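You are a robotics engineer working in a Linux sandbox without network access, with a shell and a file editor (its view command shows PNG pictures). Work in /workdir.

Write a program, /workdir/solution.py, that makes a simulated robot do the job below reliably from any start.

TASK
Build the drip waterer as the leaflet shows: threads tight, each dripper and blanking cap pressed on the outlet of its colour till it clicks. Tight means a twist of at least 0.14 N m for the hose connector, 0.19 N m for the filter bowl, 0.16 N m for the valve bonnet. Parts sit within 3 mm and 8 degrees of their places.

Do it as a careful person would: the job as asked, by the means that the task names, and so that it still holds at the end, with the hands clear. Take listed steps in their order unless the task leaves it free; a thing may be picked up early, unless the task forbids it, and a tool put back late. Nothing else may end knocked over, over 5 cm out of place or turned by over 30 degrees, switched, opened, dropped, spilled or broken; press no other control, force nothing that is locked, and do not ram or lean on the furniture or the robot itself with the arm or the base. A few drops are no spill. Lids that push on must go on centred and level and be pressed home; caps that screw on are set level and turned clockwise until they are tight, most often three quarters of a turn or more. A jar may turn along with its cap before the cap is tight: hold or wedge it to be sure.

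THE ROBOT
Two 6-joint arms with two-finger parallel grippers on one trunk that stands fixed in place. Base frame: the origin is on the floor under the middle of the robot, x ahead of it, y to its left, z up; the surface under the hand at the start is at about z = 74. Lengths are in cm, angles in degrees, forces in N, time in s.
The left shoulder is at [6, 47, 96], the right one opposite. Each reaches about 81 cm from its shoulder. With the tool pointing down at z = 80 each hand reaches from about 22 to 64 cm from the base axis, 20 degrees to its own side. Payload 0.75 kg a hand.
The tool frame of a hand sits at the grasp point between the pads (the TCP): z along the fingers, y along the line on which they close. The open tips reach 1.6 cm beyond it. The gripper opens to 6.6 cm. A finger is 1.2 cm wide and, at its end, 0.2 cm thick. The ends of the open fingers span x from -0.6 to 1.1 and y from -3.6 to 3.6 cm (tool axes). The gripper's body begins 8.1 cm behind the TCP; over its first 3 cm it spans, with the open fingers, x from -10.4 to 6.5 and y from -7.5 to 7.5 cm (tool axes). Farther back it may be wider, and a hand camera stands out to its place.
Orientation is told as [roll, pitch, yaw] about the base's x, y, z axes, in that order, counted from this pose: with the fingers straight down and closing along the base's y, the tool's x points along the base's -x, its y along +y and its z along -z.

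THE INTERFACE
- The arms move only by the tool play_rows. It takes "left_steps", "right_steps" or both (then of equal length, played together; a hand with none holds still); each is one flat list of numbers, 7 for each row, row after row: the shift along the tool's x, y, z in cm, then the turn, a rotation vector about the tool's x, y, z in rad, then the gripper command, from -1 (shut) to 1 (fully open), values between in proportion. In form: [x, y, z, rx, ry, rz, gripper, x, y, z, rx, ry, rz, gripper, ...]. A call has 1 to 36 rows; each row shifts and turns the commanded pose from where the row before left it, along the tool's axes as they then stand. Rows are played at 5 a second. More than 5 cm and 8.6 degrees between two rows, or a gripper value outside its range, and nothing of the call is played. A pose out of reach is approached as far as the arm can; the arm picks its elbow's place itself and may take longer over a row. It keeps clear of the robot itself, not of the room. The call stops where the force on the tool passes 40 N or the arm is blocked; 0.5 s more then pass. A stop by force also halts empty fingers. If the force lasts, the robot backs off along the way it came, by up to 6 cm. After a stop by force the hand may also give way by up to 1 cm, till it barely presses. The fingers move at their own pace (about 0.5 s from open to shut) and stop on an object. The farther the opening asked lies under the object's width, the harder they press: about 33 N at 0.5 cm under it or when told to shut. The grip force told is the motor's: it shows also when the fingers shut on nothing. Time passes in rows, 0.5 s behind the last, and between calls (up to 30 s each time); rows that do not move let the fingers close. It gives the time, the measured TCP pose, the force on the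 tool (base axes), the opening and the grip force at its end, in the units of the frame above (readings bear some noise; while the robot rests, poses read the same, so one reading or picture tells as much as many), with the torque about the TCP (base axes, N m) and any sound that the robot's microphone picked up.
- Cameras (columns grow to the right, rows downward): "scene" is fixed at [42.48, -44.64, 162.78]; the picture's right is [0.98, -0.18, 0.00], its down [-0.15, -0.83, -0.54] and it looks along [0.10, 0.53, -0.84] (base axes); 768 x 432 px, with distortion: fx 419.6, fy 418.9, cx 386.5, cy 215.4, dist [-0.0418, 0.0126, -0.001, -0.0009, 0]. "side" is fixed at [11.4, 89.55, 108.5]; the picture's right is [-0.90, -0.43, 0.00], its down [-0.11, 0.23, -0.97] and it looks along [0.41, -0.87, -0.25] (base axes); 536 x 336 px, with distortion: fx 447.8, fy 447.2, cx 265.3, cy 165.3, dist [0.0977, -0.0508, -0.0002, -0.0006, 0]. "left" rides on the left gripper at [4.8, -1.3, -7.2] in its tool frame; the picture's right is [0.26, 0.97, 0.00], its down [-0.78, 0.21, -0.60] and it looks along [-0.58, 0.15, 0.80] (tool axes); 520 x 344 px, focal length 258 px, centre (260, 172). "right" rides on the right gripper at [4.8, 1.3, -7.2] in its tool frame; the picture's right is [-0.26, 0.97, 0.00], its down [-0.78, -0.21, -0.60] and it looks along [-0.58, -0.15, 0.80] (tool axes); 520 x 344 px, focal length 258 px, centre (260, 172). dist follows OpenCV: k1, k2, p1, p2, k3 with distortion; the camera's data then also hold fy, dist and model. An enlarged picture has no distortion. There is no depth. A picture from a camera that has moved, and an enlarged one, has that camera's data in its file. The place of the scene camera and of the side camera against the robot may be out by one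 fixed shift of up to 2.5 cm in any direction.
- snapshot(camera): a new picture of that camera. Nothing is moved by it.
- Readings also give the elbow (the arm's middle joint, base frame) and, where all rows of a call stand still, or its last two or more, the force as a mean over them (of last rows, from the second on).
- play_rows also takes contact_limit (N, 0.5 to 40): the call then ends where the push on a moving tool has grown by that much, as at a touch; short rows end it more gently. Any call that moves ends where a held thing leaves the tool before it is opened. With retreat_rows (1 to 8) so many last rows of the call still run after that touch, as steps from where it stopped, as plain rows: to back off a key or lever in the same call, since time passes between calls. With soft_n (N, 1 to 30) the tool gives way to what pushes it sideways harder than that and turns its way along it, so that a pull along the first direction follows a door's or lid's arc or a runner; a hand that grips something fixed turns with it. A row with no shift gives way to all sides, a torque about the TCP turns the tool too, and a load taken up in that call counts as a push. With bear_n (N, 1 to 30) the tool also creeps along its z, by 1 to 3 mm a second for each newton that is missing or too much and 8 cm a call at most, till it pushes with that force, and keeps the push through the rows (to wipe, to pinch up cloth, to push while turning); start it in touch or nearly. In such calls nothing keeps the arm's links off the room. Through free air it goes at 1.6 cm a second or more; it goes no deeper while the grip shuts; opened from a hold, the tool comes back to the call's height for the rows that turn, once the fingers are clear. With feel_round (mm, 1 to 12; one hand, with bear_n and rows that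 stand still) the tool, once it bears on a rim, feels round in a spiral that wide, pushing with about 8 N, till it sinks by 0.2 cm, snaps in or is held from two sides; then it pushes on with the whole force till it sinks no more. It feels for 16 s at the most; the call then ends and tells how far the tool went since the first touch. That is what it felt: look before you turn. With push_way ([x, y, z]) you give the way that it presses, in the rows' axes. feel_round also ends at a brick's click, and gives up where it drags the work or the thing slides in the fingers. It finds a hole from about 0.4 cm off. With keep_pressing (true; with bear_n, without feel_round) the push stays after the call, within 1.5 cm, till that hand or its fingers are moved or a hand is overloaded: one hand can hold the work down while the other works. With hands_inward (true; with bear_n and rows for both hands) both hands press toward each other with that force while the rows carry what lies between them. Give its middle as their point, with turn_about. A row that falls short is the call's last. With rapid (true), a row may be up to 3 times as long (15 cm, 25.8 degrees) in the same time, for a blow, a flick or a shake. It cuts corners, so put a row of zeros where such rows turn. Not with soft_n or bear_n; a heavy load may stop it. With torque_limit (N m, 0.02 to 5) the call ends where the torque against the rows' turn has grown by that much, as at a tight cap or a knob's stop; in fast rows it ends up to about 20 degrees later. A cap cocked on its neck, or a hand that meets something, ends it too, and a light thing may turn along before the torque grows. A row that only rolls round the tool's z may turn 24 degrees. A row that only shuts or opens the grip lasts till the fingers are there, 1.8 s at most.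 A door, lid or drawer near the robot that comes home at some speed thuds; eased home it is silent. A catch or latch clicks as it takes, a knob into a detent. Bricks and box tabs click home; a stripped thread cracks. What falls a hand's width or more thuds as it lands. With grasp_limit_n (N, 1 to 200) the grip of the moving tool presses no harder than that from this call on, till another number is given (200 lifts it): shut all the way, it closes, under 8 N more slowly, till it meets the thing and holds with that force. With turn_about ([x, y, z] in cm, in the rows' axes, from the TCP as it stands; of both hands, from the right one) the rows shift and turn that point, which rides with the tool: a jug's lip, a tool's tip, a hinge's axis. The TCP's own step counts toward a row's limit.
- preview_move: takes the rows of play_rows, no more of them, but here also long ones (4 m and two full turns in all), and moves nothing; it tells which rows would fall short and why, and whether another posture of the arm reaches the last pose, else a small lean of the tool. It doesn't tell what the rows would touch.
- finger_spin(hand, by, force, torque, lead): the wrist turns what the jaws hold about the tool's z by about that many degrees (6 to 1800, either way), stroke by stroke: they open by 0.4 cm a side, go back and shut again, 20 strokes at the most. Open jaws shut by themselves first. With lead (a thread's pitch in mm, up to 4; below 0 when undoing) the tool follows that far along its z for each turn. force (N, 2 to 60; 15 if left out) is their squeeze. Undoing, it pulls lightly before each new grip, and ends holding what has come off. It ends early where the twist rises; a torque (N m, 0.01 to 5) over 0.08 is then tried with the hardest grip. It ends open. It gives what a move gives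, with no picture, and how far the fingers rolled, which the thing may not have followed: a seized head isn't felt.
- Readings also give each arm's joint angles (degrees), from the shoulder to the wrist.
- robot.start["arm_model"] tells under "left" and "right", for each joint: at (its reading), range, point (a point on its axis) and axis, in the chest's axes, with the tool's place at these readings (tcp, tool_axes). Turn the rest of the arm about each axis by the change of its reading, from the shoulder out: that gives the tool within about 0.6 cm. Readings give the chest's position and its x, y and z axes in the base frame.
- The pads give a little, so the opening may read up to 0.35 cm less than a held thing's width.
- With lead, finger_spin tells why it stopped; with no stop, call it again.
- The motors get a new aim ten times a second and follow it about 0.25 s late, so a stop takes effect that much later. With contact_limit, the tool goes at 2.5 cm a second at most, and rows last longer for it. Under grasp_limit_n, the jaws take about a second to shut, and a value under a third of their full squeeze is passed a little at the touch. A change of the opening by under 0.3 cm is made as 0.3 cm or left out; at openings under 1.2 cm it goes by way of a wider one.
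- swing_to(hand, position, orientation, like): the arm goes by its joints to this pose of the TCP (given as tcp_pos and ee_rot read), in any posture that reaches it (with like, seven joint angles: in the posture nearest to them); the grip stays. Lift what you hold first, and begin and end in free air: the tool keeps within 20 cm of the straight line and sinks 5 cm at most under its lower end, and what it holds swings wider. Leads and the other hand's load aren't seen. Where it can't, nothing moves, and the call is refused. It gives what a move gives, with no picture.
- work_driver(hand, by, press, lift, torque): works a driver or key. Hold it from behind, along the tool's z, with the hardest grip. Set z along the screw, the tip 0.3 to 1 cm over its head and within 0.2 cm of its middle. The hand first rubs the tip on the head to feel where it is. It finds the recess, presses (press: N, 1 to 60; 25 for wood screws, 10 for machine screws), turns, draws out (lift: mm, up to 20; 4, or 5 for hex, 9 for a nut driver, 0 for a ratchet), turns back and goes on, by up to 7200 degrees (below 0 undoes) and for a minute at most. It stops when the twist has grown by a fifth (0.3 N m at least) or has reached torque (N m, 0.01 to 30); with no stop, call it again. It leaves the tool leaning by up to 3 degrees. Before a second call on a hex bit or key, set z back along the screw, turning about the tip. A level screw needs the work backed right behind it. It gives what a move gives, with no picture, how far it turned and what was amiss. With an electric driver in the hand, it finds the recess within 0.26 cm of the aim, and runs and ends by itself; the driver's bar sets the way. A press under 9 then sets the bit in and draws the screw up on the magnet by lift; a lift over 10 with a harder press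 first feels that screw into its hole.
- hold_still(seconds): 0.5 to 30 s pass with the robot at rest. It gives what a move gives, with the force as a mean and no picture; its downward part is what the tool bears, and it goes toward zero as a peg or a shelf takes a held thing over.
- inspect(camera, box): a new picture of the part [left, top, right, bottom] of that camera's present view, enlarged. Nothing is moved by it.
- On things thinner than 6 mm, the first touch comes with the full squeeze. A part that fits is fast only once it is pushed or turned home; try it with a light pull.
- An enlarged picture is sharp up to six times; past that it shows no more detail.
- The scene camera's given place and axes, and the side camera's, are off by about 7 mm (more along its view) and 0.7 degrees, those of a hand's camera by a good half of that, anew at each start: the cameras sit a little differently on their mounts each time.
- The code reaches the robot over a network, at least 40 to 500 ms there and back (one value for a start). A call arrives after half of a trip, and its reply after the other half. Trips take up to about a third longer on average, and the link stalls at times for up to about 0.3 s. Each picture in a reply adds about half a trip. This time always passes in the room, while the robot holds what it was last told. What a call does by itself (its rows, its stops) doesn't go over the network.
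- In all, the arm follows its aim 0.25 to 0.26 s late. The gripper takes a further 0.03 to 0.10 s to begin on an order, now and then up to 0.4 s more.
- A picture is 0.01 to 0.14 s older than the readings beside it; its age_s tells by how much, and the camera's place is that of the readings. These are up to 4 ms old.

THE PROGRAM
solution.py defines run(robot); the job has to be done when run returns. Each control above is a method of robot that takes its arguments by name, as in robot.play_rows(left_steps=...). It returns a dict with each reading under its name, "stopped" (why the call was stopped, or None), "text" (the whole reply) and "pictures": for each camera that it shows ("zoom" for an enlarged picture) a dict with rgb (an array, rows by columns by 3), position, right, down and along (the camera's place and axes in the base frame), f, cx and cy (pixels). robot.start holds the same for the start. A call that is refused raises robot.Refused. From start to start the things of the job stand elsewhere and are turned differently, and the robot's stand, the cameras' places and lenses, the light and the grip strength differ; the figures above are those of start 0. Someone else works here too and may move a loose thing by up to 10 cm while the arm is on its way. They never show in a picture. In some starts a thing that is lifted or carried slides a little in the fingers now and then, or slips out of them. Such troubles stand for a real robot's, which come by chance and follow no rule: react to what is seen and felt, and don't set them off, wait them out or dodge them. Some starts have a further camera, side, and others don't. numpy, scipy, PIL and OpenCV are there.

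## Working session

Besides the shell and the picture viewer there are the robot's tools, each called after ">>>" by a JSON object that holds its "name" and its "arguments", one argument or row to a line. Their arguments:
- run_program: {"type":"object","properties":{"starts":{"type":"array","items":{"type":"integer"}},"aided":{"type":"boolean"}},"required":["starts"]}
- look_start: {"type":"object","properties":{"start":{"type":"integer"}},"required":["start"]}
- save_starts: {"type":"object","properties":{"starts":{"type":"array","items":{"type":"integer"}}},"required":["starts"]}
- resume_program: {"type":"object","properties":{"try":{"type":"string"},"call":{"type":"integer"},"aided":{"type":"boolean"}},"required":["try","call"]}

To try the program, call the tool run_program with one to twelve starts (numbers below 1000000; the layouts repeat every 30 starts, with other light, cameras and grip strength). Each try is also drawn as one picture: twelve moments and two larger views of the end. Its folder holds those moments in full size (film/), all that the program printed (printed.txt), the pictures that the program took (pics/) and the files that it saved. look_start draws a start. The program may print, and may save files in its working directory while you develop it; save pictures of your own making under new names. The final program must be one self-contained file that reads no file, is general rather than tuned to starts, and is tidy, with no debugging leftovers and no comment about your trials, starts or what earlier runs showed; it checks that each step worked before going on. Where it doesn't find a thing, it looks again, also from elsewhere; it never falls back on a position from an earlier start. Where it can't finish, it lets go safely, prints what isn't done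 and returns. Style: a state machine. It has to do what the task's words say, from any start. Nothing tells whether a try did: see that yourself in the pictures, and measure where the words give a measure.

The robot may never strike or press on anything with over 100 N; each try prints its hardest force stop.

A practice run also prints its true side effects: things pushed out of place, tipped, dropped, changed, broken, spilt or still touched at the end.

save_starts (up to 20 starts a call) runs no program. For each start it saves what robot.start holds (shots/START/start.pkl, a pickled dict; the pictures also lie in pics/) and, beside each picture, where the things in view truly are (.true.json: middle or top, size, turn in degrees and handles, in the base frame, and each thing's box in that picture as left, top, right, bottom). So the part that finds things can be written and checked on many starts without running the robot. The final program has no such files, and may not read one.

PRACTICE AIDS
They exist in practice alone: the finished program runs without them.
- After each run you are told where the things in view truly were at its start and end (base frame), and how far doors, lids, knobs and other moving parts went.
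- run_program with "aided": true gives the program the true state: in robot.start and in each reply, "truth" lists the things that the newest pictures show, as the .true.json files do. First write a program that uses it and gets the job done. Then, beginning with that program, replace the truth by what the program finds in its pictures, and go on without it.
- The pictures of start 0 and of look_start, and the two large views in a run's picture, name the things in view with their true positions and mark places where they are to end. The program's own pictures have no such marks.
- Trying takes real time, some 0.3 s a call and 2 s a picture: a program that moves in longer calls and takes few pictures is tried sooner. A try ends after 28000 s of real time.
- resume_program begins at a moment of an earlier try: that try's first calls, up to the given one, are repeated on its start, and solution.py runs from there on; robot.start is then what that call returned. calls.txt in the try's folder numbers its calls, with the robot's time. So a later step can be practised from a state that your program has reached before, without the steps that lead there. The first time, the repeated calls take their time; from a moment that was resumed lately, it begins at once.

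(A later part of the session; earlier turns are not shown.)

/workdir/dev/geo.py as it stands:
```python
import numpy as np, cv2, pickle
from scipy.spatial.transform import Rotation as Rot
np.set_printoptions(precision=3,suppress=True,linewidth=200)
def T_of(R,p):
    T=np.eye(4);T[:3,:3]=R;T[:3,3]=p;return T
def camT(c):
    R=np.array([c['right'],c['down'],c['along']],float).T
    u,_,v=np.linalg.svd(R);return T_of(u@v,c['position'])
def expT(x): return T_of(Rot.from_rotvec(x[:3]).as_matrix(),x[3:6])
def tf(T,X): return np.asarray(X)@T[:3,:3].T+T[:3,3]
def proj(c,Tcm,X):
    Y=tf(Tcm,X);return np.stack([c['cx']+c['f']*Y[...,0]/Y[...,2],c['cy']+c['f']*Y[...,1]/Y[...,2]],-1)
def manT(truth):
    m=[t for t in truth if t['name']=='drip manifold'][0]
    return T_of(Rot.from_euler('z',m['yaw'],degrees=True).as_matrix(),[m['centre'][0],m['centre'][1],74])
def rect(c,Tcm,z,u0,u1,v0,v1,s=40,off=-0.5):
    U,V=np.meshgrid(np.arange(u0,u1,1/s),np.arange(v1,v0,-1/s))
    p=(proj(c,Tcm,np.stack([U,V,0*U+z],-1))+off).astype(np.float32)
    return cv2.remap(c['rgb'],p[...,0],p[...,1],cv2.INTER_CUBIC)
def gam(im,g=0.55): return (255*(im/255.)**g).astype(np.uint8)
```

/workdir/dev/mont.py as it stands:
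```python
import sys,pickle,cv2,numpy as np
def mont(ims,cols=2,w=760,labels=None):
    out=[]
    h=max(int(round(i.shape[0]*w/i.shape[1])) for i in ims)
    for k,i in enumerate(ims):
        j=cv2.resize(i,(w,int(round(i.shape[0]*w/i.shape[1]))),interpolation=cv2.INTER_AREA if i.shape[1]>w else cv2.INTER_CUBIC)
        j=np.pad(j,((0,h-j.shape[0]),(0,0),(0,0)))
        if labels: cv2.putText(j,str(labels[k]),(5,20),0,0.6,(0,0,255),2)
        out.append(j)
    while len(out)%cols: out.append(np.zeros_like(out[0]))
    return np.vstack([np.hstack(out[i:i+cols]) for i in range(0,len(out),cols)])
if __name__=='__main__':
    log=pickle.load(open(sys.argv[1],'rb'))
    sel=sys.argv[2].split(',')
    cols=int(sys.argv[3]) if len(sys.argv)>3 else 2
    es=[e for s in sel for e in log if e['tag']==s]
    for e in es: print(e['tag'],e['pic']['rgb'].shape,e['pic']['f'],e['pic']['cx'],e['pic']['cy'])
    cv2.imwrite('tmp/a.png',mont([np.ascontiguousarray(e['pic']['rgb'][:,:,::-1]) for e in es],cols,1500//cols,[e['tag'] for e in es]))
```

View /workdir/tmp/a.png

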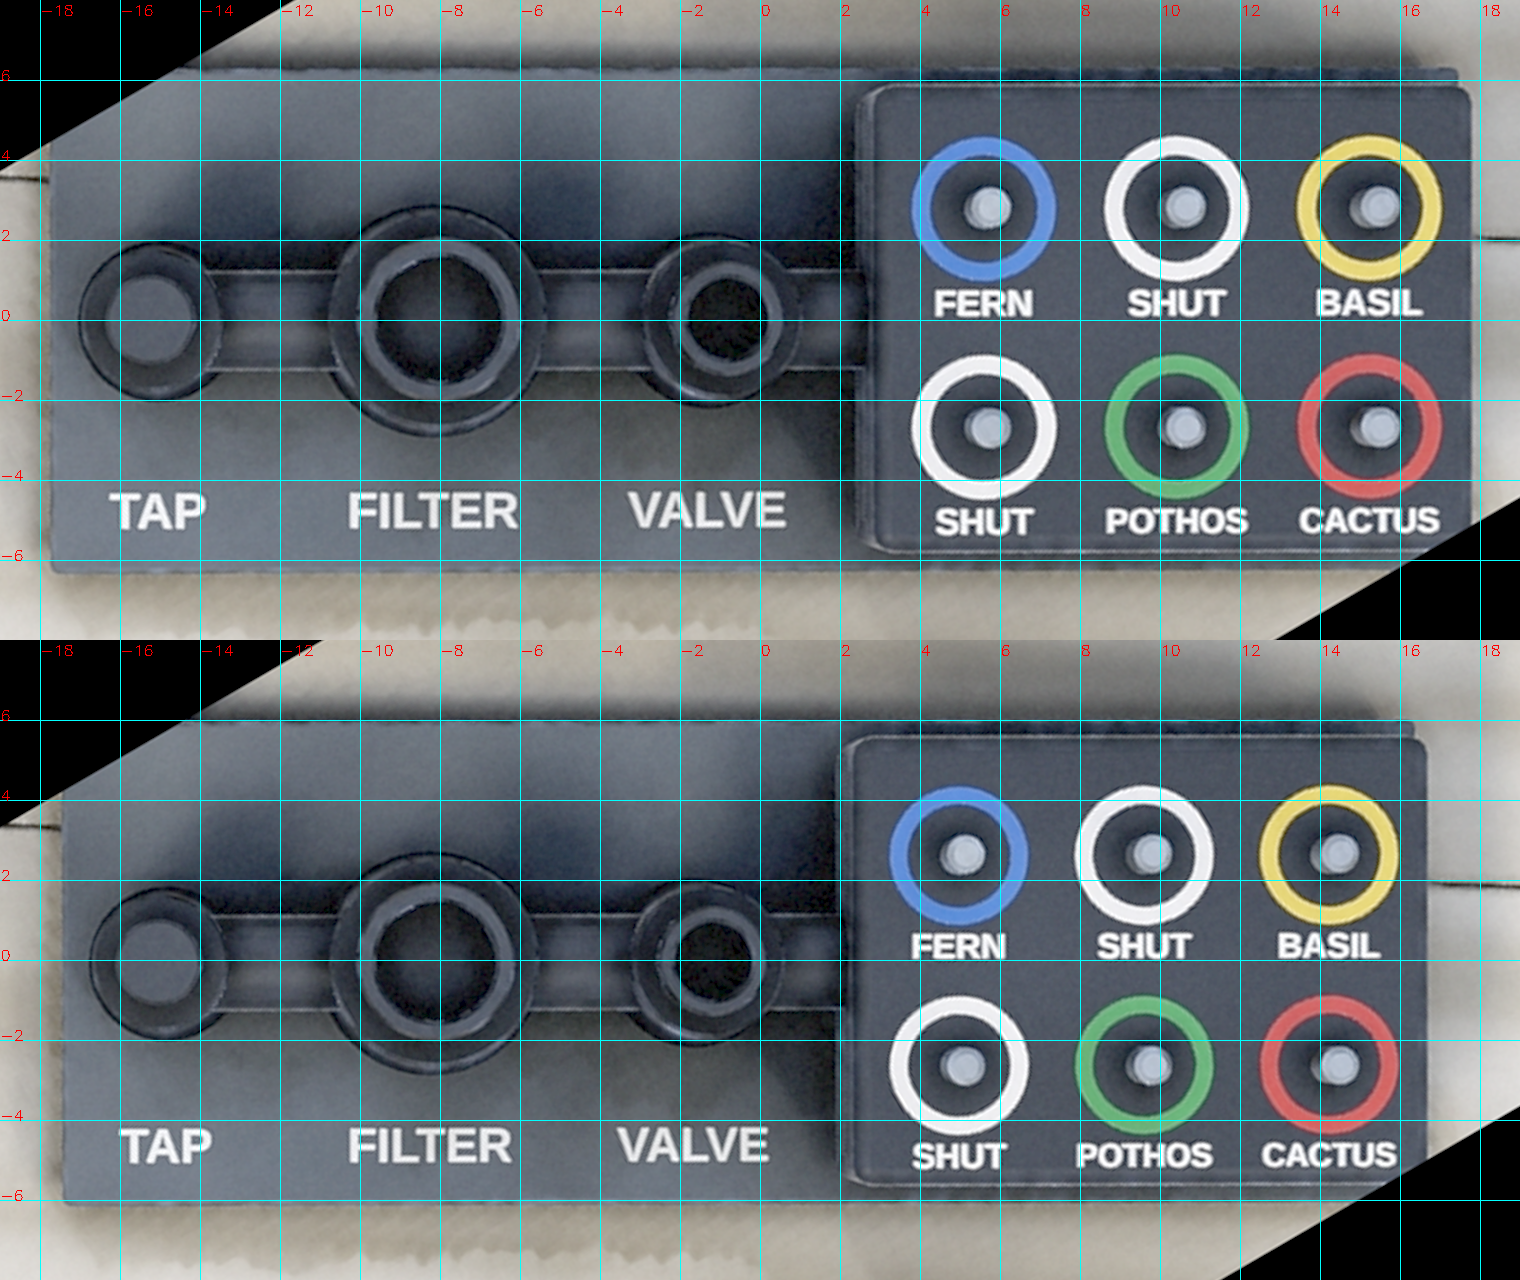

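```bash
cd /workdir; cat > tmp/ba.py <<'E'
import sys;sys.path.insert(0,'dev')
from geo import *
from scipy.optimize import least_squares
from scipy.ndimage import map_coordinates, gaussian_filter
from mont import mont
P=dict(hp=1.4,hb=5.5,u0=5.2,du=4.6,v0=2.6,ro=1.7,ri=1.25,hpost=6.8,rpost=.36,
 uT=-14.8,uF=-8.,uV=-1.2,zT=7.0,zF=7.0,zV=7.0,rT=1.0,rF=1.9,rV=1.3,iF=1.55,iV=1.0,sT=5.5,sF=5.5,sV=5.5,RT=1.75,RF=2.6,RV=1.9,pw=6.25,pl=17.5)
if len(sys.argv)>1: P.update(pickle.load(open('tmp/P.pkl','rb')))
a=np.linspace(0,2*np.pi,48,endpoint=False)
def circ(u,v,z,r): 
    return np.stack([u+r*np.cos(a),v+r*np.sin(a),z+0*a],-1),np.stack([np.cos(a),np.sin(a),0*a],-1)
def line(p,q,n):
    t=np.linspace(.03,.97,48)[:,None];return np.array(p)*(1-t)+np.array(q)*t,np.tile(n,(48,1)).astype(float)
def feats(P):
    F={}
    for i in range(3):
        for j in (-1,1):
            F[f'ro{i}{j}']=circ(P['u0']+i*P['du'],j*P['v0'],P['hb'],P['ro'])+(-1,)
            F[f'ri{i}{j}']=circ(P['u0']+i*P['du'],j*P['v0'],P['hb'],P['ri'])+(1,)
            F[f'po{i}{j}']=circ(P['u0']+i*P['du'],j*P['v0'],P['hpost'],P['rpost'])+(-1,)
    for k in 'TFV':
        F['n'+k]=circ(P['u'+k],0,P['z'+k],P['r'+k])+(-1,)
        F['s'+k]=circ(P['u'+k],0,P['s'+k],P['R'+k])+(0,)
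        if k!='T': F['i'+k]=circ(P['u'+k],0,P['z'+k],P['i'+k])+(1,)
    l,w=P['pl'],P['pw']
    for z,t in ((P['hp'],'t'),(0,'b')):
        F['e0'+t]=line([-l,-w,z],[-l,w,z],[-1,0,0])+(1,)
        F['e1'+t]=line([l,-w,z],[l,w,z],[1,0,0])+(1,)
        F['e2'+t]=line([-l,-w,z],[l,-w,z],[0,-1,0])+(1,)
        F['e3'+t]=line([-l,w,z],[l,w,z],[0,1,0])+(1,)
    return F
def visible(P,X,C):
    ok=np.ones(len(X),bool);D=C-X;D/=np.linalg.norm(D,axis=1)[:,None]
    for t in np.arange(.25,25,.2):
        Y=X+t*D;x,y,z=Y.T
        bad=(abs(x-9.8)<7.2)&(abs(y)<5.6)&(z<P['hb']-.02)
        for k in 'TFV':
            r=np.hypot(x-P['u'+k],y);bad|=((r<P['R'+k])&(z<P['s'+k]-.02))|((r<P['r'+k]+.05)&(z<P['z'+k]-.02))
        for i in range(3):
            for j in (-1,1): bad|=(np.hypot(x-P['u0']-i*P['du'],y-j*P['v0'])<.55)&(z<P['hpost']-.02)
        bad|=(abs(x)<17.4)&(abs(y)<6.2)&(z<P['hp']-.02)
        ok&=~bad
    return ok
views=[]
for s in (10,1,2,14):
    log=pickle.load(open(f'runs/005_start{s}/log.pkl','rb'))
    for cam in ('scene','side'):
        es=[e for e in log if e['tag'].startswith(cam+'M')]
        if cam=='side' and s in (1,10): continue
        views.append(dict(pics=[e['pic'] for e in es],T=np.linalg.inv(camT(es[0]['pic']))@manT(es[0]['truth']),name=f'{s}{cam}'))
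def ringinit(v):
    c=v['pics'][0];h=cv2.cvtColor(c['rgb'],cv2.COLOR_RGB2HSV);d=[]
    for (lo,hi),(i,j) in (((100,125),(0,1)),((20,32),(2,1)),((50,80),(1,-1))):
        p=proj(c,v['T'],np.array([P['u0']+i*P['du'],j*P['v0'],P['hb']]))
        m=(h[...,0]>=lo)&(h[...,0]<=hi)&(h[...,1]>120)&(h[...,2]>90);y,x=np.nonzero(m);k=np.hypot(x-p[0],y-p[1])<c['f']/100*4
        d.append([(x[k].min()+x[k].max())/2-p[0],(y[k].min()+y[k].max())/2-p[1]])
    d=np.median(d,0)/c['f'];v['T']=expT(np.array([-d[1],d[0],0,0,0,0]))@v['T']
if len(sys.argv)>1:
    for v,T in zip(views,pickle.load(open('tmp/V.pkl','rb'))): v['T']=T
else:
    for v in views: ringinit(v)
for v in views:
    for c in v['pics']: c['g']=gaussian_filter((c['rgb'].max(2)/255.)**.6,.8)
def measure(v,P,rng):
    F=feats(P);C=np.linalg.inv(v['T'])[:3,3];M=[]
    for c in v['pics']:
        for k,(X,N,pol) in F.items():
            ok=visible(P,X,C)
            if k[0]=='e': ok&=((C-X[0])@N[0]>0)==(k[2]=='b')
            if k[0]=='p': ok&=(N@(C/np.linalg.norm(C))<-.0)
            Tn=np.cross([0,0,1],N);p=proj(c,v['T'],X);t=proj(c,v['T'],X+.01*Tn)-p;n=np.stack([t[:,1],-t[:,0]],-1);n/=np.linalg.norm(n,axis=1)[:,None]
            n*=np.sign(((proj(c,v['T'],X+.01*N)-p)*n).sum(1))[:,None]
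            H,W=c['g'].shape;ok&=(p[:,0]>10)&(p[:,0]<W-10)&(p[:,1]>10)&(p[:,1]<H-10)
            r=max(2,rng*c['f']/np.linalg.norm(C));s=np.arange(-r,r+.01,.25);Q=p[:,None]+s[None,:,None]*n[:,None]-.5
            I=map_coordinates(c['g'],[Q[...,1],Q[...,0]],order=1);G=np.gradient(I,axis=1)*4
            G=G*pol if pol else abs(G);j=G.argmax(1);g=G.max(1);ok&=(j>0)&(j<len(s)-1)&(g>.008)
            if ok.any(): M.append((c,k,np.nonzero(ok)[0],(p+s[j][:,None]*n)[ok],n[ok]))
    return M
for it,(rng,free) in enumerate([(.4,0),(.4,1),(.4,1),(.3,1),(.2,1),(.12,1)] if len(sys.argv)<2 else [(.15,1),(.1,1)]):
    Ms=[measure(v,P,rng) for v in views];keys=[k for k in P if k not in ('pl',)] if free else []
    def res(x):
        Q=dict(P);Q.update({k:P[k]+x[i] for i,k in enumerate(keys)});F=feats(Q);o=[]
        for iv,(v,M) in enumerate(zip(views,Ms)):
            T=v['T']@expT(x[len(keys)+6*iv:][:6]);d=np.linalg.norm(T[:3,3])
            for c,k,i,q,n in M: o.append(((proj(c,T,F[k][0][i])-q)*n).sum(1)*d/c['f'])
        return np.concatenate(o+[x*.01])
    r=least_squares(res,np.zeros(len(keys)+6*len(views)),loss='cauchy',f_scale=rng/5,max_nfev=12)
    for i,k in enumerate(keys): P[k]+=r.x[i]
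    for iv,v in enumerate(views): v['T']=v['T']@expT(r.x[len(keys)+6*iv:][:6])
    print(it,np.median(abs(r.fun)),{k:round(float(x),2) for k,x in P.items()})
pickle.dump(P,open('tmp/P.pkl','wb'));pickle.dump([v['T'] for v in views],open('tmp/V.pkl','wb'))
ims=[]
for v in [views[1],views[3]]:
    for c in v['pics'][1:]:
        im=cv2.resize(gam(c['rgb'])[:,:,::-1],None,fx=2,fy=2,interpolation=cv2.INTER_CUBIC)
        for k,(X,N,pol) in feats(P).items():
            for p in proj(c,v['T'],X)[visible(P,X,np.linalg.inv(v['T'])[:3,3])]: cv2.circle(im,(int(p[0]*2),int(p[1]*2)),2,(0,0,255),-1)
        ims.append(im)
cv2.imwrite('tmp/a.png',mont(ims,2,760))
E
time python3 tmp/ba.py
```

```text
Traceback (most recent call last):
  File "/workdir/tmp/ba.py", line 61, in <module>
    for v in views: ringinit(v)
                    ~~~~~~~~^^^
  File "/workdir/tmp/ba.py", line 56, in ringinit
    d.append([(x[k].min()+x[k].max())/2-p[0],(y[k].min()+y[k].max())/2-p[1]])
               ~~~~~~~~^^
ValueError: zero-size array to reduction operation minimum which has no identity

real	0m0.985s
user	0m0.642s
sys	0m0.171s
```

View /workdir/tmp/a.png

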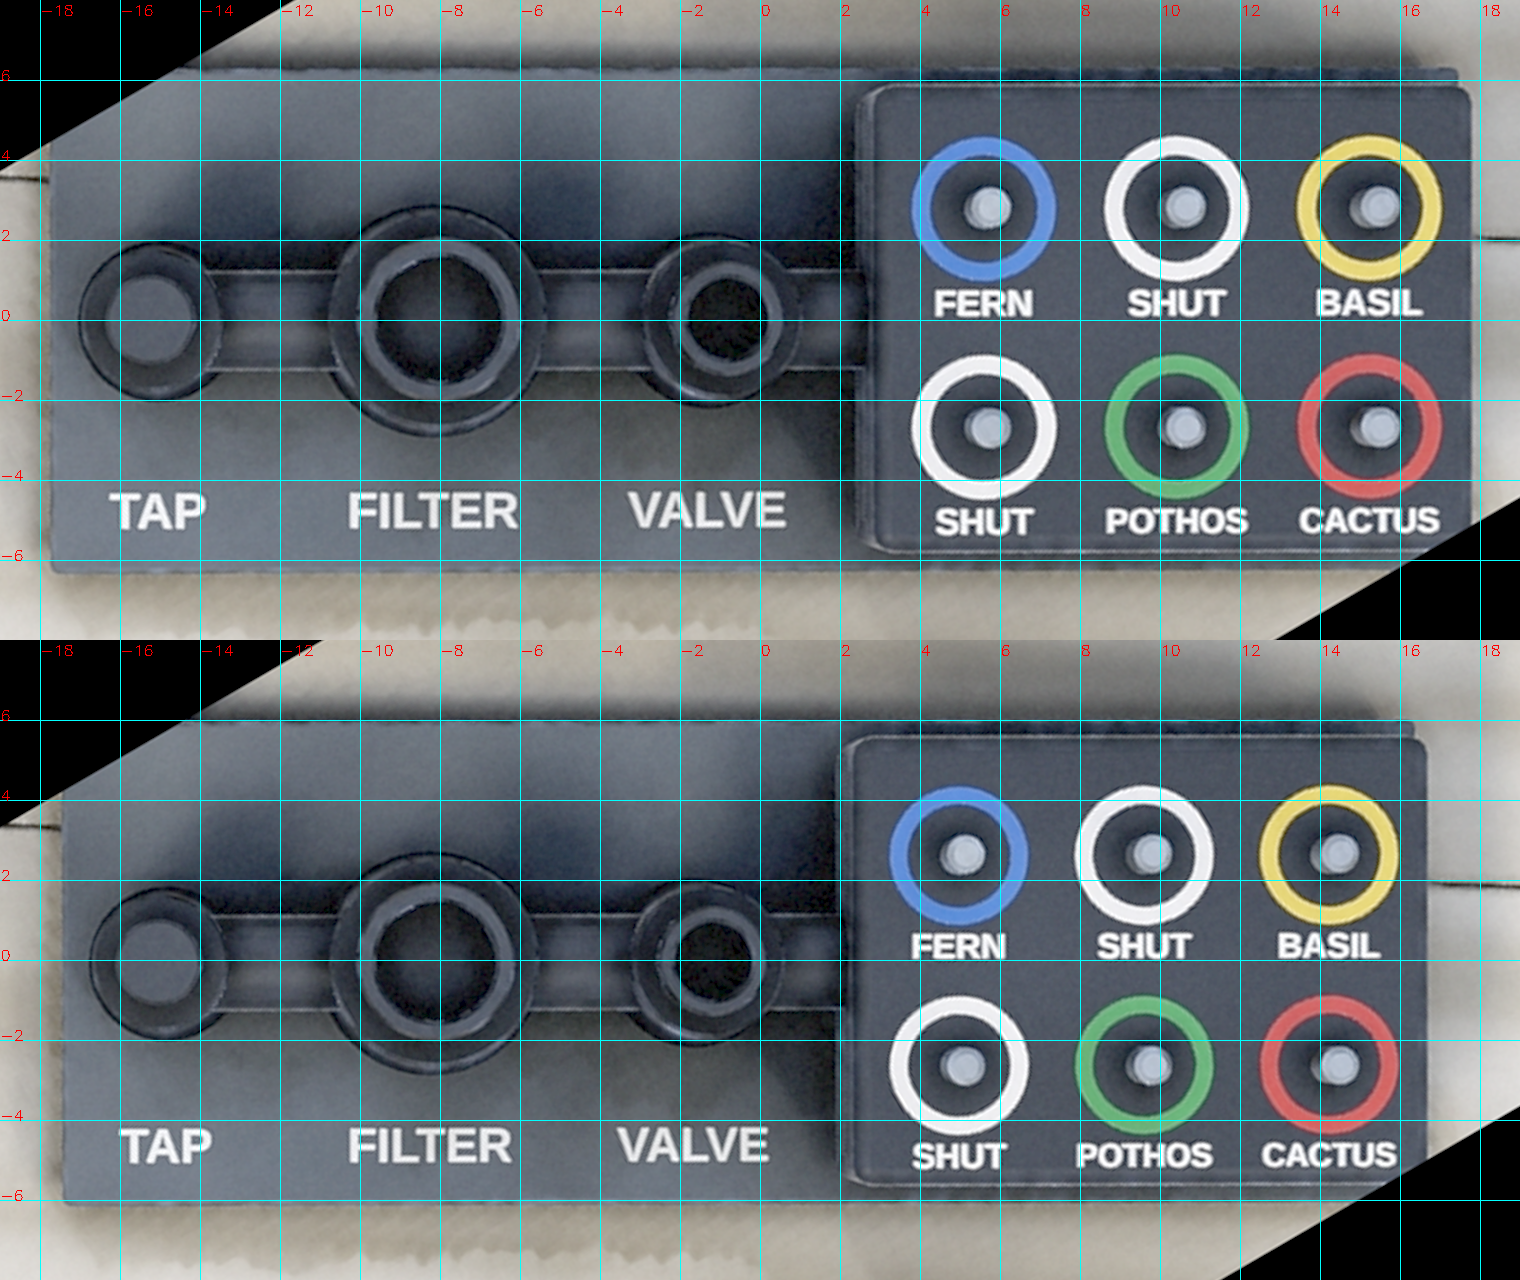

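```bash
cd /workdir; sed -i 's/        d.append(\[(x\[k\]/        if k.sum()>20: d.append([(x[k]/; s/(h\[...,1\]>120)&(h\[...,2\]>90)/(h[...,1]>100)\&(h[...,2]>80)/' tmp/ba.py; time python3 tmp/ba.py
```

```text
0 0.050570444441634874 {'hp': 1.4, 'hb': 5.5, 'u0': 5.2, 'du': 4.6, 'v0': 2.6, 'ro': 1.7, 'ri': 1.25, 'hpost': 6.8, 'rpost': 0.36, 'uT': -14.8, 'uF': -8.0, 'uV': -1.2, 'zT': 7.0, 'zF': 7.0, 'zV': 7.0, 'rT': 1.0, 'rF': 1.9, 'rV': 1.3, 'iF': 1.55, 'iV': 1.0, 'sT': 5.5, 'sF': 5.5, 'sV': 5.5, 'RT': 1.75, 'RF': 2.6, 'RV': 1.9, 'pw': 6.25, 'pl': 17.5}
1 0.02164273442331726 {'hp': 1.36, 'hb': 5.48, 'u0': 4.95, 'du': 4.57, 'v0': 2.58, 'ro': 1.7, 'ri': 1.27, 'hpost': 6.53, 'rpost': 0.44, 'uT': -14.78, 'uF': -8.0, 'uV': -1.24, 'zT': 6.6, 'zF': 6.64, 'zV': 6.63, 'rT': 1.01, 'rF': 1.86, 'rV': 1.27, 'iF': 1.46, 'iV': 0.94, 'sT': 5.43, 'sF': 5.42, 'sV': 5.43, 'RT': 1.67, 'RF': 2.55, 'RV': 1.86, 'pw': 6.2, 'pl': 17.5}
2 0.008530317484464206 {'hp': 0.15, 'hb': 0.58, 'u0': -15.17, 'du': 0.47, 'v0': 0.27, 'ro': 0.18, 'ri': 0.13, 'hpost': 0.68, 'rpost': 0.05, 'uT': -17.21, 'uF': -16.51, 'uV': -15.81, 'zT': 0.69, 'zF': 0.7, 'zV': 0.7, 'rT': 0.11, 'rF': 0.2, 'rV': 0.14, 'iF': 0.15, 'iV': 0.1, 'sT': 0.58, 'sF': 0.58, 'sV': 0.58, 'RT': 0.18, 'RF': 0.27, 'RV': 0.2, 'pw': 0.64, 'pl': 17.5}
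3 0.02042786537107699 {'hp': 0.0, 'hb': 0.07, 'u0': -17.18, 'du': 0.06, 'v0': 0.04, 'ro': 0.02, 'ri': 0.02, 'hpost': 0.08, 'rpost': 0.02, 'uT': -17.46, 'uF': -17.37, 'uV': -17.27, 'zT': 0.09, 'zF': 0.09, 'zV': 0.09, 'rT': 0.02, 'rF': 0.03, 'rV': 0.02, 'iF': 0.02, 'iV': 0.01, 'sT': 0.08, 'sF': 0.08, 'sV': 0.07, 'RT': 0.02, 'RF': 0.03, 'RV': 0.02, 'pw': 0.09, 'pl': 17.5}
4 0.013286211912918872 {'hp': 0.0, 'hb': 0.06, 'u0': -17.24, 'du': 0.05, 'v0': 0.03, 'ro': 0.02, 'ri': 0.01, 'hpost': 0.06, 'rpost': 0.02, 'uT': -17.47, 'uF': -17.39, 'uV': -17.31, 'zT': 0.07, 'zF': 0.07, 'zV': 0.08, 'rT': 0.01, 'rF': 0.02, 'rV': 0.02, 'iF': 0.02, 'iV': 0.01, 'sT': 0.06, 'sF': 0.07, 'sV': 0.06, 'RT': 0.02, 'RF': 0.02, 'RV': 0.02, 'pw': -0.28, 'pl': 17.5}
5 0.004290309644233859 {'hp': 0.02, 'hb': 0.07, 'u0': -17.21, 'du': 0.06, 'v0': 0.03, 'ro': 0.02, 'ri': 0.02, 'hpost': 0.07, 'rpost': 0.02, 'uT': -17.47, 'uF': -17.38, 'uV': -17.29, 'zT': 0.09, 'zF': 0.09, 'zV': 0.09, 'rT': 0.01, 'rF': 0.02, 'rV': 0.02, 'iF': 0.02, 'iV': 0.01, 'sT': 0.08, 'sF': 0.09, 'sV': 0.07, 'RT': 0.02, 'RF': 0.02, 'RV': 0.02, 'pw': -0.31, 'pl': 17.5}
real	1m29.473s
user	1m38.708s
sys	0m0.423s
```

```bash
cd /workdir; sed -i "s/d=np.linalg.norm(T\[:3,3\])/d=np.linalg.norm(v['T'][:3,3])/; s/if k not in ('pl',)/if k not in ('pl','pw')/; s/o+\[x\*.01\]/o+[x*.05]/" tmp/ba.py; time python3 tmp/ba.py
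```

```text
0 0.05005002958987815 {'hp': 1.4, 'hb': 5.5, 'u0': 5.2, 'du': 4.6, 'v0': 2.6, 'ro': 1.7, 'ri': 1.25, 'hpost': 6.8, 'rpost': 0.36, 'uT': -14.8, 'uF': -8.0, 'uV': -1.2, 'zT': 7.0, 'zF': 7.0, 'zV': 7.0, 'rT': 1.0, 'rF': 1.9, 'rV': 1.3, 'iF': 1.55, 'iV': 1.0, 'sT': 5.5, 'sF': 5.5, 'sV': 5.5, 'RT': 1.75, 'RF': 2.6, 'RV': 1.9, 'pw': 6.25, 'pl': 17.5}
1 0.02181950219746348 {'hp': 1.41, 'hb': 5.53, 'u0': 5.08, 'du': 4.6, 'v0': 2.6, 'ro': 1.71, 'ri': 1.28, 'hpost': 6.59, 'rpost': 0.44, 'uT': -14.78, 'uF': -7.96, 'uV': -1.15, 'zT': 6.67, 'zF': 6.72, 'zV': 6.7, 'rT': 1.01, 'rF': 1.87, 'rV': 1.28, 'iF': 1.47, 'iV': 0.94, 'sT': 5.5, 'sF': 5.48, 'sV': 5.49, 'RT': 1.68, 'RF': 2.58, 'RV': 1.87, 'pw': 6.25, 'pl': 17.5}
2 0.020880779184525824 {'hp': 1.43, 'hb': 5.55, 'u0': 5.07, 'du': 4.6, 'v0': 2.6, 'ro': 1.71, 'ri': 1.28, 'hpost': 6.6, 'rpost': 0.46, 'uT': -14.77, 'uF': -7.96, 'uV': -1.15, 'zT': 6.67, 'zF': 6.71, 'zV': 6.7, 'rT': 1.03, 'rF': 1.88, 'rV': 1.3, 'iF': 1.47, 'iV': 0.95, 'sT': 5.52, 'sF': 5.5, 'sV': 5.54, 'RT': 1.69, 'RF': 2.58, 'RV': 1.87, 'pw': 6.25, 'pl': 17.5}
3 0.01822253496818792 {'hp': 1.4, 'hb': 5.53, 'u0': 5.04, 'du': 4.6, 'v0': 2.6, 'ro': 1.71, 'ri': 1.28, 'hpost': 6.59, 'rpost': 0.45, 'uT': -14.8, 'uF': -7.98, 'uV': -1.17, 'zT': 6.62, 'zF': 6.67, 'zV': 6.67, 'rT': 1.01, 'rF': 1.88, 'rV': 1.29, 'iF': 1.47, 'iV': 0.95, 'sT': 5.46, 'sF': 5.47, 'sV': 5.53, 'RT': 1.69, 'RF': 2.58, 'RV': 1.84, 'pw': 6.25, 'pl': 17.5}
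4 0.015818760477504086 {'hp': 1.4, 'hb': 5.53, 'u0': 5.02, 'du': 4.6, 'v0': 2.6, 'ro': 1.71, 'ri': 1.28, 'hpost': 6.59, 'rpost': 0.45, 'uT': -14.81, 'uF': -8.0, 'uV': -1.19, 'zT': 6.58, 'zF': 6.66, 'zV': 6.66, 'rT': 1.0, 'rF': 1.87, 'rV': 1.28, 'iF': 1.46, 'iV': 0.95, 'sT': 5.42, 'sF': 5.42, 'sV': 5.53, 'RT': 1.69, 'RF': 2.59, 'RV': 1.82, 'pw': 6.25, 'pl': 17.5}
5 0.013811081827507878 {'hp': 1.39, 'hb': 5.53, 'u0': 5.01, 'du': 4.6, 'v0': 2.6, 'ro': 1.71, 'ri': 1.28, 'hpost': 6.6, 'rpost': 0.45, 'uT': -14.82, 'uF': -8.0, 'uV': -1.2, 'zT': 6.57, 'zF': 6.64, 'zV': 6.67, 'rT': 0.99, 'rF': 1.87, 'rV': 1.27, 'iF': 1.46, 'iV': 0.94, 'sT': 5.41, 'sF': 5.41, 'sV': 5.53, 'RT': 1.7, 'RF': 2.6, 'RV': 1.8, 'pw': 6.25, 'pl': 17.5}
real	1m37.523s
user	1m47.602s
sys	0m0.566s
```

View /workdir/tmp/a.png

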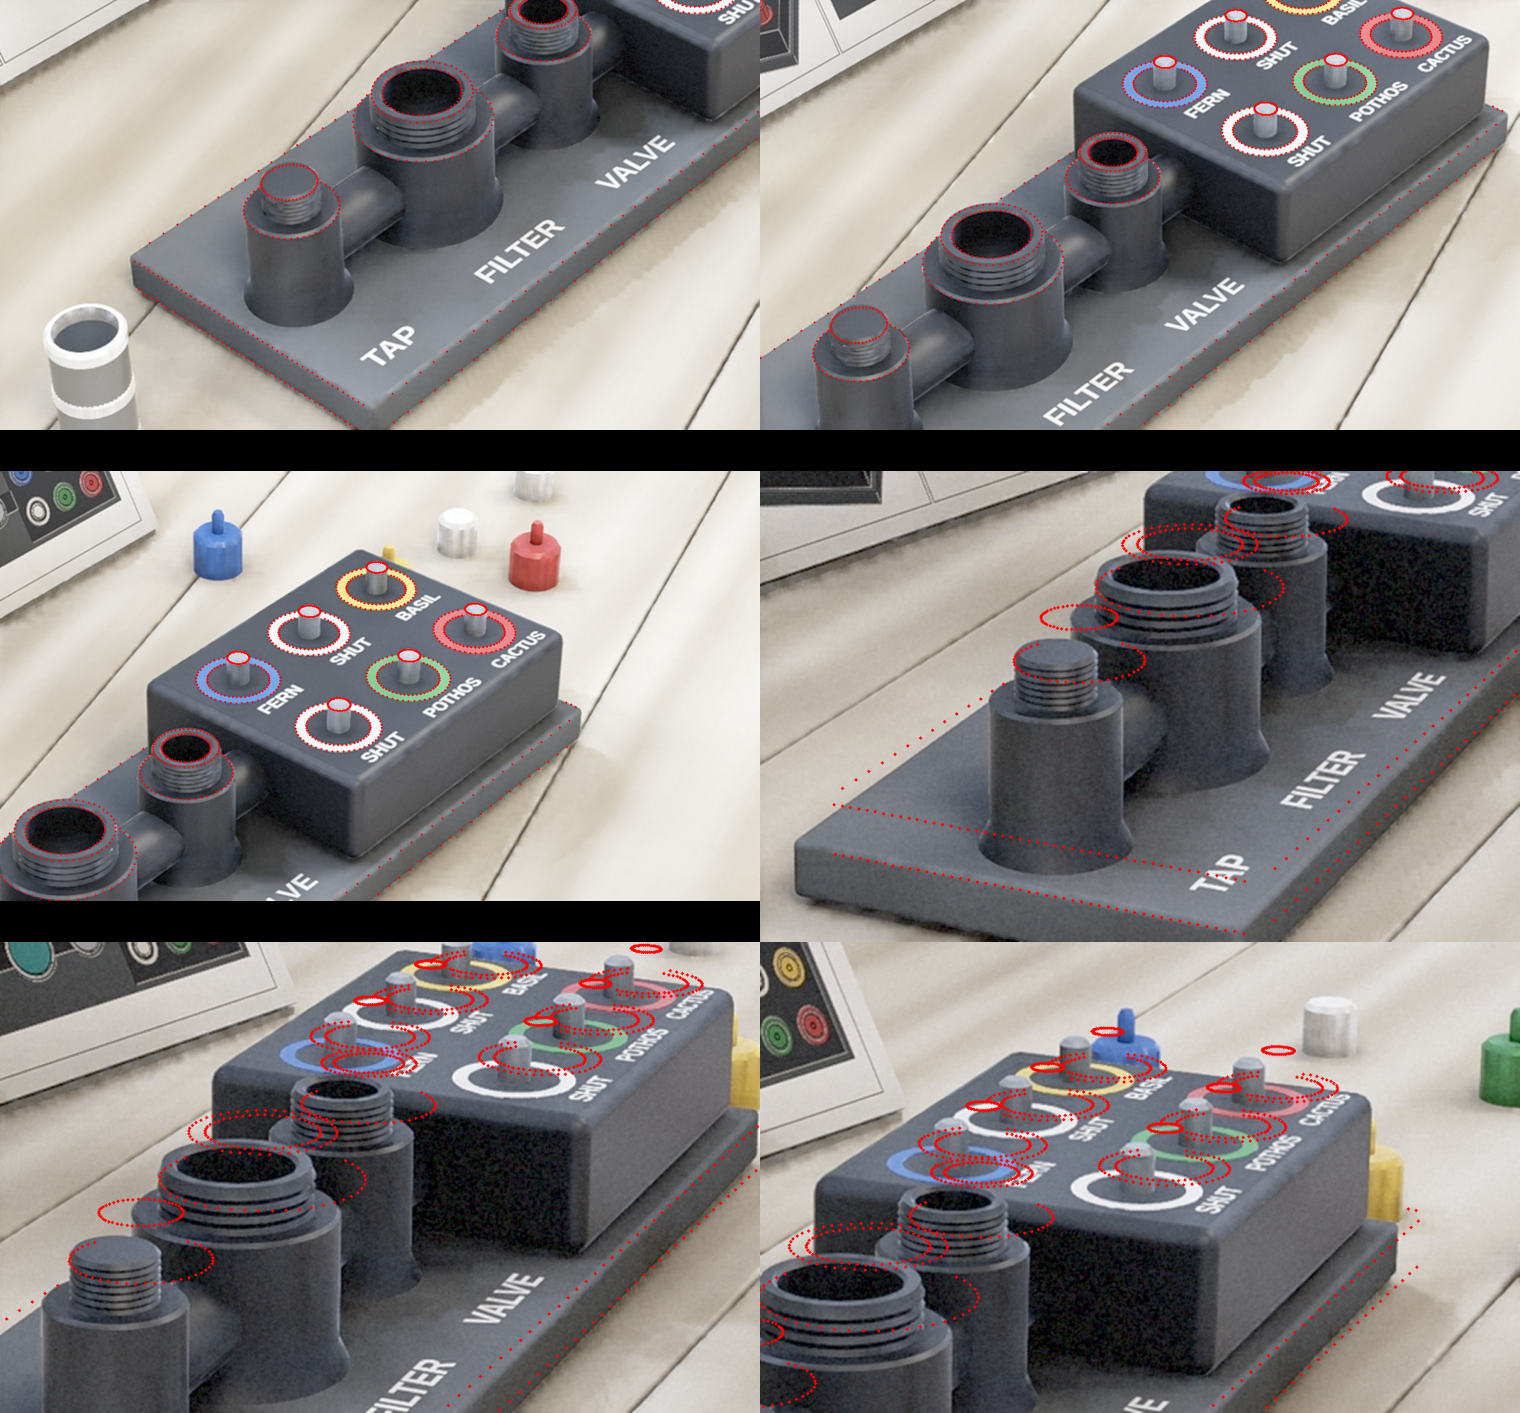

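```bash
cd /workdir; cat > tmp/t4.py <<'E'
import sys;sys.path.insert(0,'dev')
from geo import *
Ts=pickle.load(open('tmp/V.pkl','rb'))
views=[]
for s in (10,1,2,14):
    log=pickle.load(open(f'runs/005_start{s}/log.pkl','rb'))
    for cam in ('scene','side'):
        if cam=='side' and s in (1,10): continue
        views.append((f'{s}{cam}',[e['pic'] for e in log if e['tag'].startswith(cam+'M')]))
def R(i,z,box,s=80):
    best=None
    for c in views[i][1]:
        im=rect(c,Ts[i],z,*box,s=s).max(2).astype(np.float32)
        if (im==0).mean()<.01: best=im
    return best
for box,z in (((-10.6,-5.4,-5.6,-3.8),1.4),((3.3,6.7,-5.4,-4.4),5.53)):
  ref=R(4,z,box)
  for i in (0,1,2,5):
    im=R(i,z,box)
    if im is None: continue
    d,_=cv2.phaseCorrelate(cv2.GaussianBlur(ref,(0,0),2)-ref.mean(),cv2.GaussianBlur(im,(0,0),2)-im.mean())
    W=np.eye(2,3,dtype=np.float32);cc,W=cv2.findTransformECC(ref,im,W,cv2.MOTION_TRANSLATION)
    C=np.linalg.inv(Ts[i])[:3,3]-[np.mean(box[:2]),np.mean(box[2:]),z];C0=np.linalg.inv(Ts[4])[:3,3]-[np.mean(box[:2]),np.mean(box[2:]),z]
    k=-(C[:2]/C[2]-C0[:2]/C0[2]);sh=np.array([W[0,2],-W[1,2]])/80
    print(views[i][0],cc,sh,k,'z',z+sh@k/(k@k))
im=np.vstack([R(4,1.55,(u-2.6,u+2.6,-5.6,-3.8),240) for u in (-14.8,-8,-1.2)])
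cv2.imwrite('tmp/a.png',im)
E
python3 tmp/t4.py
```

```text
10scene 0.982943805787653 [-0.016  0.039] [-0.095  0.401] z 1.500517559918951
1scene 0.9813526194519456 [0.109 0.105] [0.832 0.818] z 1.5296832688697006
2scene 0.338043333531277 [0.288 0.048] [-0.654  0.495] z 1.155790022695039Traceback (most recent call last):
  File "/workdir/tmp/t4.py", line 22, in <module>
    W=np.eye(2,3,dtype=np.float32);cc,W=cv2.findTransformECC(ref,im,W,cv2.MOTION_TRANSLATION)
                                        ~~~~~~~~~~~~~~~~~~~~^^^^^^^^^^^^^^^^^^^^^^^^^^^^^^^^^
cv2.error: OpenCV(4.12.0) /io/opencv/modules/video/src/ecc.cpp:589: error: (-7:Iterations do not converge) The algorithm stopped before its convergence. The correlation is going to be minimized. Images may be uncorrelated or non-overlapped in function 'findTransformECC'
```

```bash
cd /workdir; cat > dev/lib1.py <<'E'
import numpy as np, cv2, pickle, time
from scipy.spatial.transform import Rotation as Rot
np.set_printoptions(precision=2,suppress=True,linewidth=200)
R0=np.diag([-1.,1.,-1.])
def T_of(R=None,p=(0,0,0)):
    T=np.eye(4);T[:3,:3]=np.eye(3) if R is None else R;T[:3,3]=p;return T
def rx(a): c,s=np.cos(a),np.sin(a);return np.array([[1,0,0],[0,c,-s],[0,s,c]])
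def ry(a): c,s=np.cos(a),np.sin(a);return np.array([[c,0,s],[0,1,0],[-s,0,c]])
def rz(a): c,s=np.cos(a),np.sin(a);return np.array([[c,-s,0],[s,c,0],[0,0,1]])
def rpy(r): return Rot.from_euler('xyz',r,degrees=True).as_matrix()@R0
def torpy(R): return Rot.from_matrix(R@R0.T).as_euler('xyz',degrees=True)
def rotvec(R): return Rot.from_matrix(R).as_rotvec()
EL=np.array([5.955,0,30.]);FA=30.;HL=19.98
def chain(S,q):
    R1=rz(q[0]);R2=R1@ry(q[1]);E=S+R2@EL;R3=R2@ry(q[2]);W=E+R3[:,2]*FA;R4=R3@rz(q[3]);R5=R4@ry(q[4]);R6=R5@rz(q[5])
    return T_of(R6,W+R6[:,2]*HL),np.array([S,S,E,W,W,W]),np.array([R1[:,2],R1[:,1],R1[:,1],R3[:,2],R4[:,1],R5[:,2]])
def fk(S,q): return chain(S,q)[0]
def jac(S,q):
    T,P,A=chain(S,q);return np.vstack([np.cross(A,T[:3,3]-P).T,A.T])
def ik(S,T):
    W=T[:3,3]-HL*T[:3,2]-S;q1=np.arctan2(W[1],W[0]);r=np.hypot(W[0],W[1]);d=np.linalg.norm(W);a=np.linalg.norm(EL);b=np.arctan2(EL[0],EL[2])
    c=(d*d-a*a-FA*FA)/(2*a*FA)
    if c>0.995: return None
    e=np.arccos(c);q2=np.arctan2(r,W[2])-np.arctan2(FA*np.sin(e),a+FA*np.cos(e))-b;q3=e+b
    M=(rz(q1)@ry(q2+q3)).T@T[:3,:3]
    return np.array([q1,q2,q3,np.arctan2(M[1,2],M[0,2]),np.arccos(M[2,2]),np.arctan2(M[2,1],-M[2,0])])
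def pose(p,az,tilt=0,spin=0):
    return T_of(rz(np.radians(az))@ry(-np.radians(tilt))@rz(np.radians(spin))@R0,p)
class Arm:
    def __init__(s,robot,side,log):
        s.robot=robot;s.side=side;s.log=log;sg=1 if side=='right' else -1
        s.S=np.array([6,-47.*sg,96]);s.sign=np.array([sg,1,1,sg,1,sg]);s.read(robot.start);s.C=s.T.copy();s.g=1.0
    def read(s,r):
        s.T=T_of(rpy(r[s.side+'_ee_rot']),r[s.side+'_tcp_pos']);s.q=np.radians(np.delete(r[s.side+'_joint angles'],2))*s.sign
        s.F=np.array(r[s.side+'_force']);s.M=np.array(r[s.side+'_ft_torque']);s.w=r[s.side+'_grip_width'];s.E=np.array(r[s.side+'_elbow']);s.last=r;s.t=r['time_s']
    def play(s,Ts,g=None,tag='',**kw):
        if g is not None: s.g=g
        rows=[];C=s.C
        for T in Ts:
            D=np.linalg.inv(C)@T;rows.append(list(D[:3,3])+list(rotvec(D[:3,:3]))+[s.g]);C=T
        for i in range(0,len(rows),36):
            r=s.robot.play_rows(**{s.side+'_steps':[float(v) for row in rows[i:i+36] for v in row]},**kw)
            if r['stopped']: break
        s.C=C.copy();s.read(r)
        s.log.append(dict(tag=tag,kind='move',side=s.side,C=s.C.copy(),Cs=[T.copy() for T in Ts[-3:]],r={k:v for k,v in r.items() if k!='pictures'}))
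        print(s.side,tag,'t',s.t,'cmd',C[:3,3],torpy(C[:3,:3]),'err',s.T[:3,3]-C[:3,3],np.degrees(rotvec(s.T[:3,:3]@C[:3,:3].T)),'F',s.F,s.M,'w',s.w,r['stopped'] or '',[l for l in r['text'].split('\n') if not l.startswith(('left','right','chest','time'))])
        return r
    def line(s,T,step=3.,ang=7.,hold=0,**kw):
        rv=rotvec(s.C[:3,:3].T@T[:3,:3]);d=T[:3,3]-s.C[:3,3]
        n=int(max(1,np.ceil(np.linalg.norm(d)/step),np.ceil(np.degrees(np.linalg.norm(rv))/ang)))
        Ts=[T_of(s.C[:3,:3]@Rot.from_rotvec(rv*k/n).as_matrix(),s.C[:3,3]+d*k/n) for k in range(1,n+1)]
        return s.play(Ts+[T]*hold,**kw)
    def joints(s,q,step=3.,ang=7.,hold=0,**kw):
        q0=ik(s.S,s.C);n=1
        while True:
            Ts=[fk(s.S,q0+(q-q0)*k/n) for k in range(n+1)]
            if all(np.linalg.norm(a[:3,3]-b[:3,3])<step and np.degrees(np.linalg.norm(rotvec(a[:3,:3].T@b[:3,:3])))<ang for a,b in zip(Ts,Ts[1:])): break
            n+=1
        return s.play(Ts[1:]+[Ts[-1]]*hold,**kw)
    def shot(s,tag,box=None,cam=None):
        cam=cam or s.side
        r=s.robot.inspect(camera=cam,box=[int(b) for b in box]) if box is not None else s.robot.snapshot(camera=cam)
        p=r['pictures']['zoom' if box is not None else cam]
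        s.log.append(dict(tag=tag,kind='pic',side=s.side,cam=cam,pic=p,T=s.T.copy(),q=s.q.copy(),E=s.E.copy(),w=s.w,F=s.F,M=s.M,C=s.C.copy(),box=box,truth=r.get('truth')))
        return p
def manT(truth):
    m=[t for t in truth if t['name']=='drip manifold'][0]
    return T_of(rz(np.radians(m['yaw'])),[m['centre'][0],m['centre'][1],74])
def tf(T,X): return np.asarray(X)@T[:3,:3].T+T[:3,3]
E
cat dev/lib1.py > solution.py; cat >> solution.py <<'E'
def run(robot):
    log=[];rng=np.random.default_rng(int(robot.start['left_tcp_pos'][0]*100))
    L=Arm(robot,'left',log); Rr=Arm(robot,'right',log)
    M=manT(robot.start['truth'])
    Rr.line(pose([25,-35,110],0)); L.line(pose([25,35,110],0))
    for A,home in ((L,[25,35,110]),(Rr,[25,-35,110])):
        for g in (1,0.5,0,-0.4,-0.7,-1,1):
            A.line(A.C,g=g,hold=2);A.shot(f'{A.side}g{g}')
        n=0
        while n<26:
            tgt=tf(M,[rng.uniform(-10,6) if A is L else rng.uniform(3,12),rng.uniform(-3,1),4])
            az=np.degrees(np.arctan2(*(tgt-A.S)[1::-1]))+rng.uniform(-25,25)
            T=pose([0,0,0],az,rng.choice([0,0,rng.uniform(-10,35)]),rng.choice([rng.uniform(-30,30),rng.uniform(-130,130)]))
            look=T[:3,:3]@np.array([-0.33,0.1*(1 if A is L else -1),0.94]);cam=tgt-look*rng.uniform(20,40)
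            T[:3,3]=cam-T[:3,:3]@[4.8,0,-7.2]
            q=ik(A.S,T)
            if q is None or T[2,3]<88 or T[2,3]>108 or abs(q[5])>2.8 or q[4]>2.1 or q[2]<np.radians(30) or T[0,3]>60: continue
            if min(fk(A.S,ik(A.S,A.C)*(1-t)+q*t)[2,3] for t in np.linspace(0,1,9))<87: continue
            A.joints(q,hold=3,tag=f'c{n}');A.shot(f'{A.side}{n}');n+=1
        A.joints(ik(A.S,pose(home,0)))
    pickle.dump(log,open('log.pkl','wb'))
E
```

```text
(no output)
```

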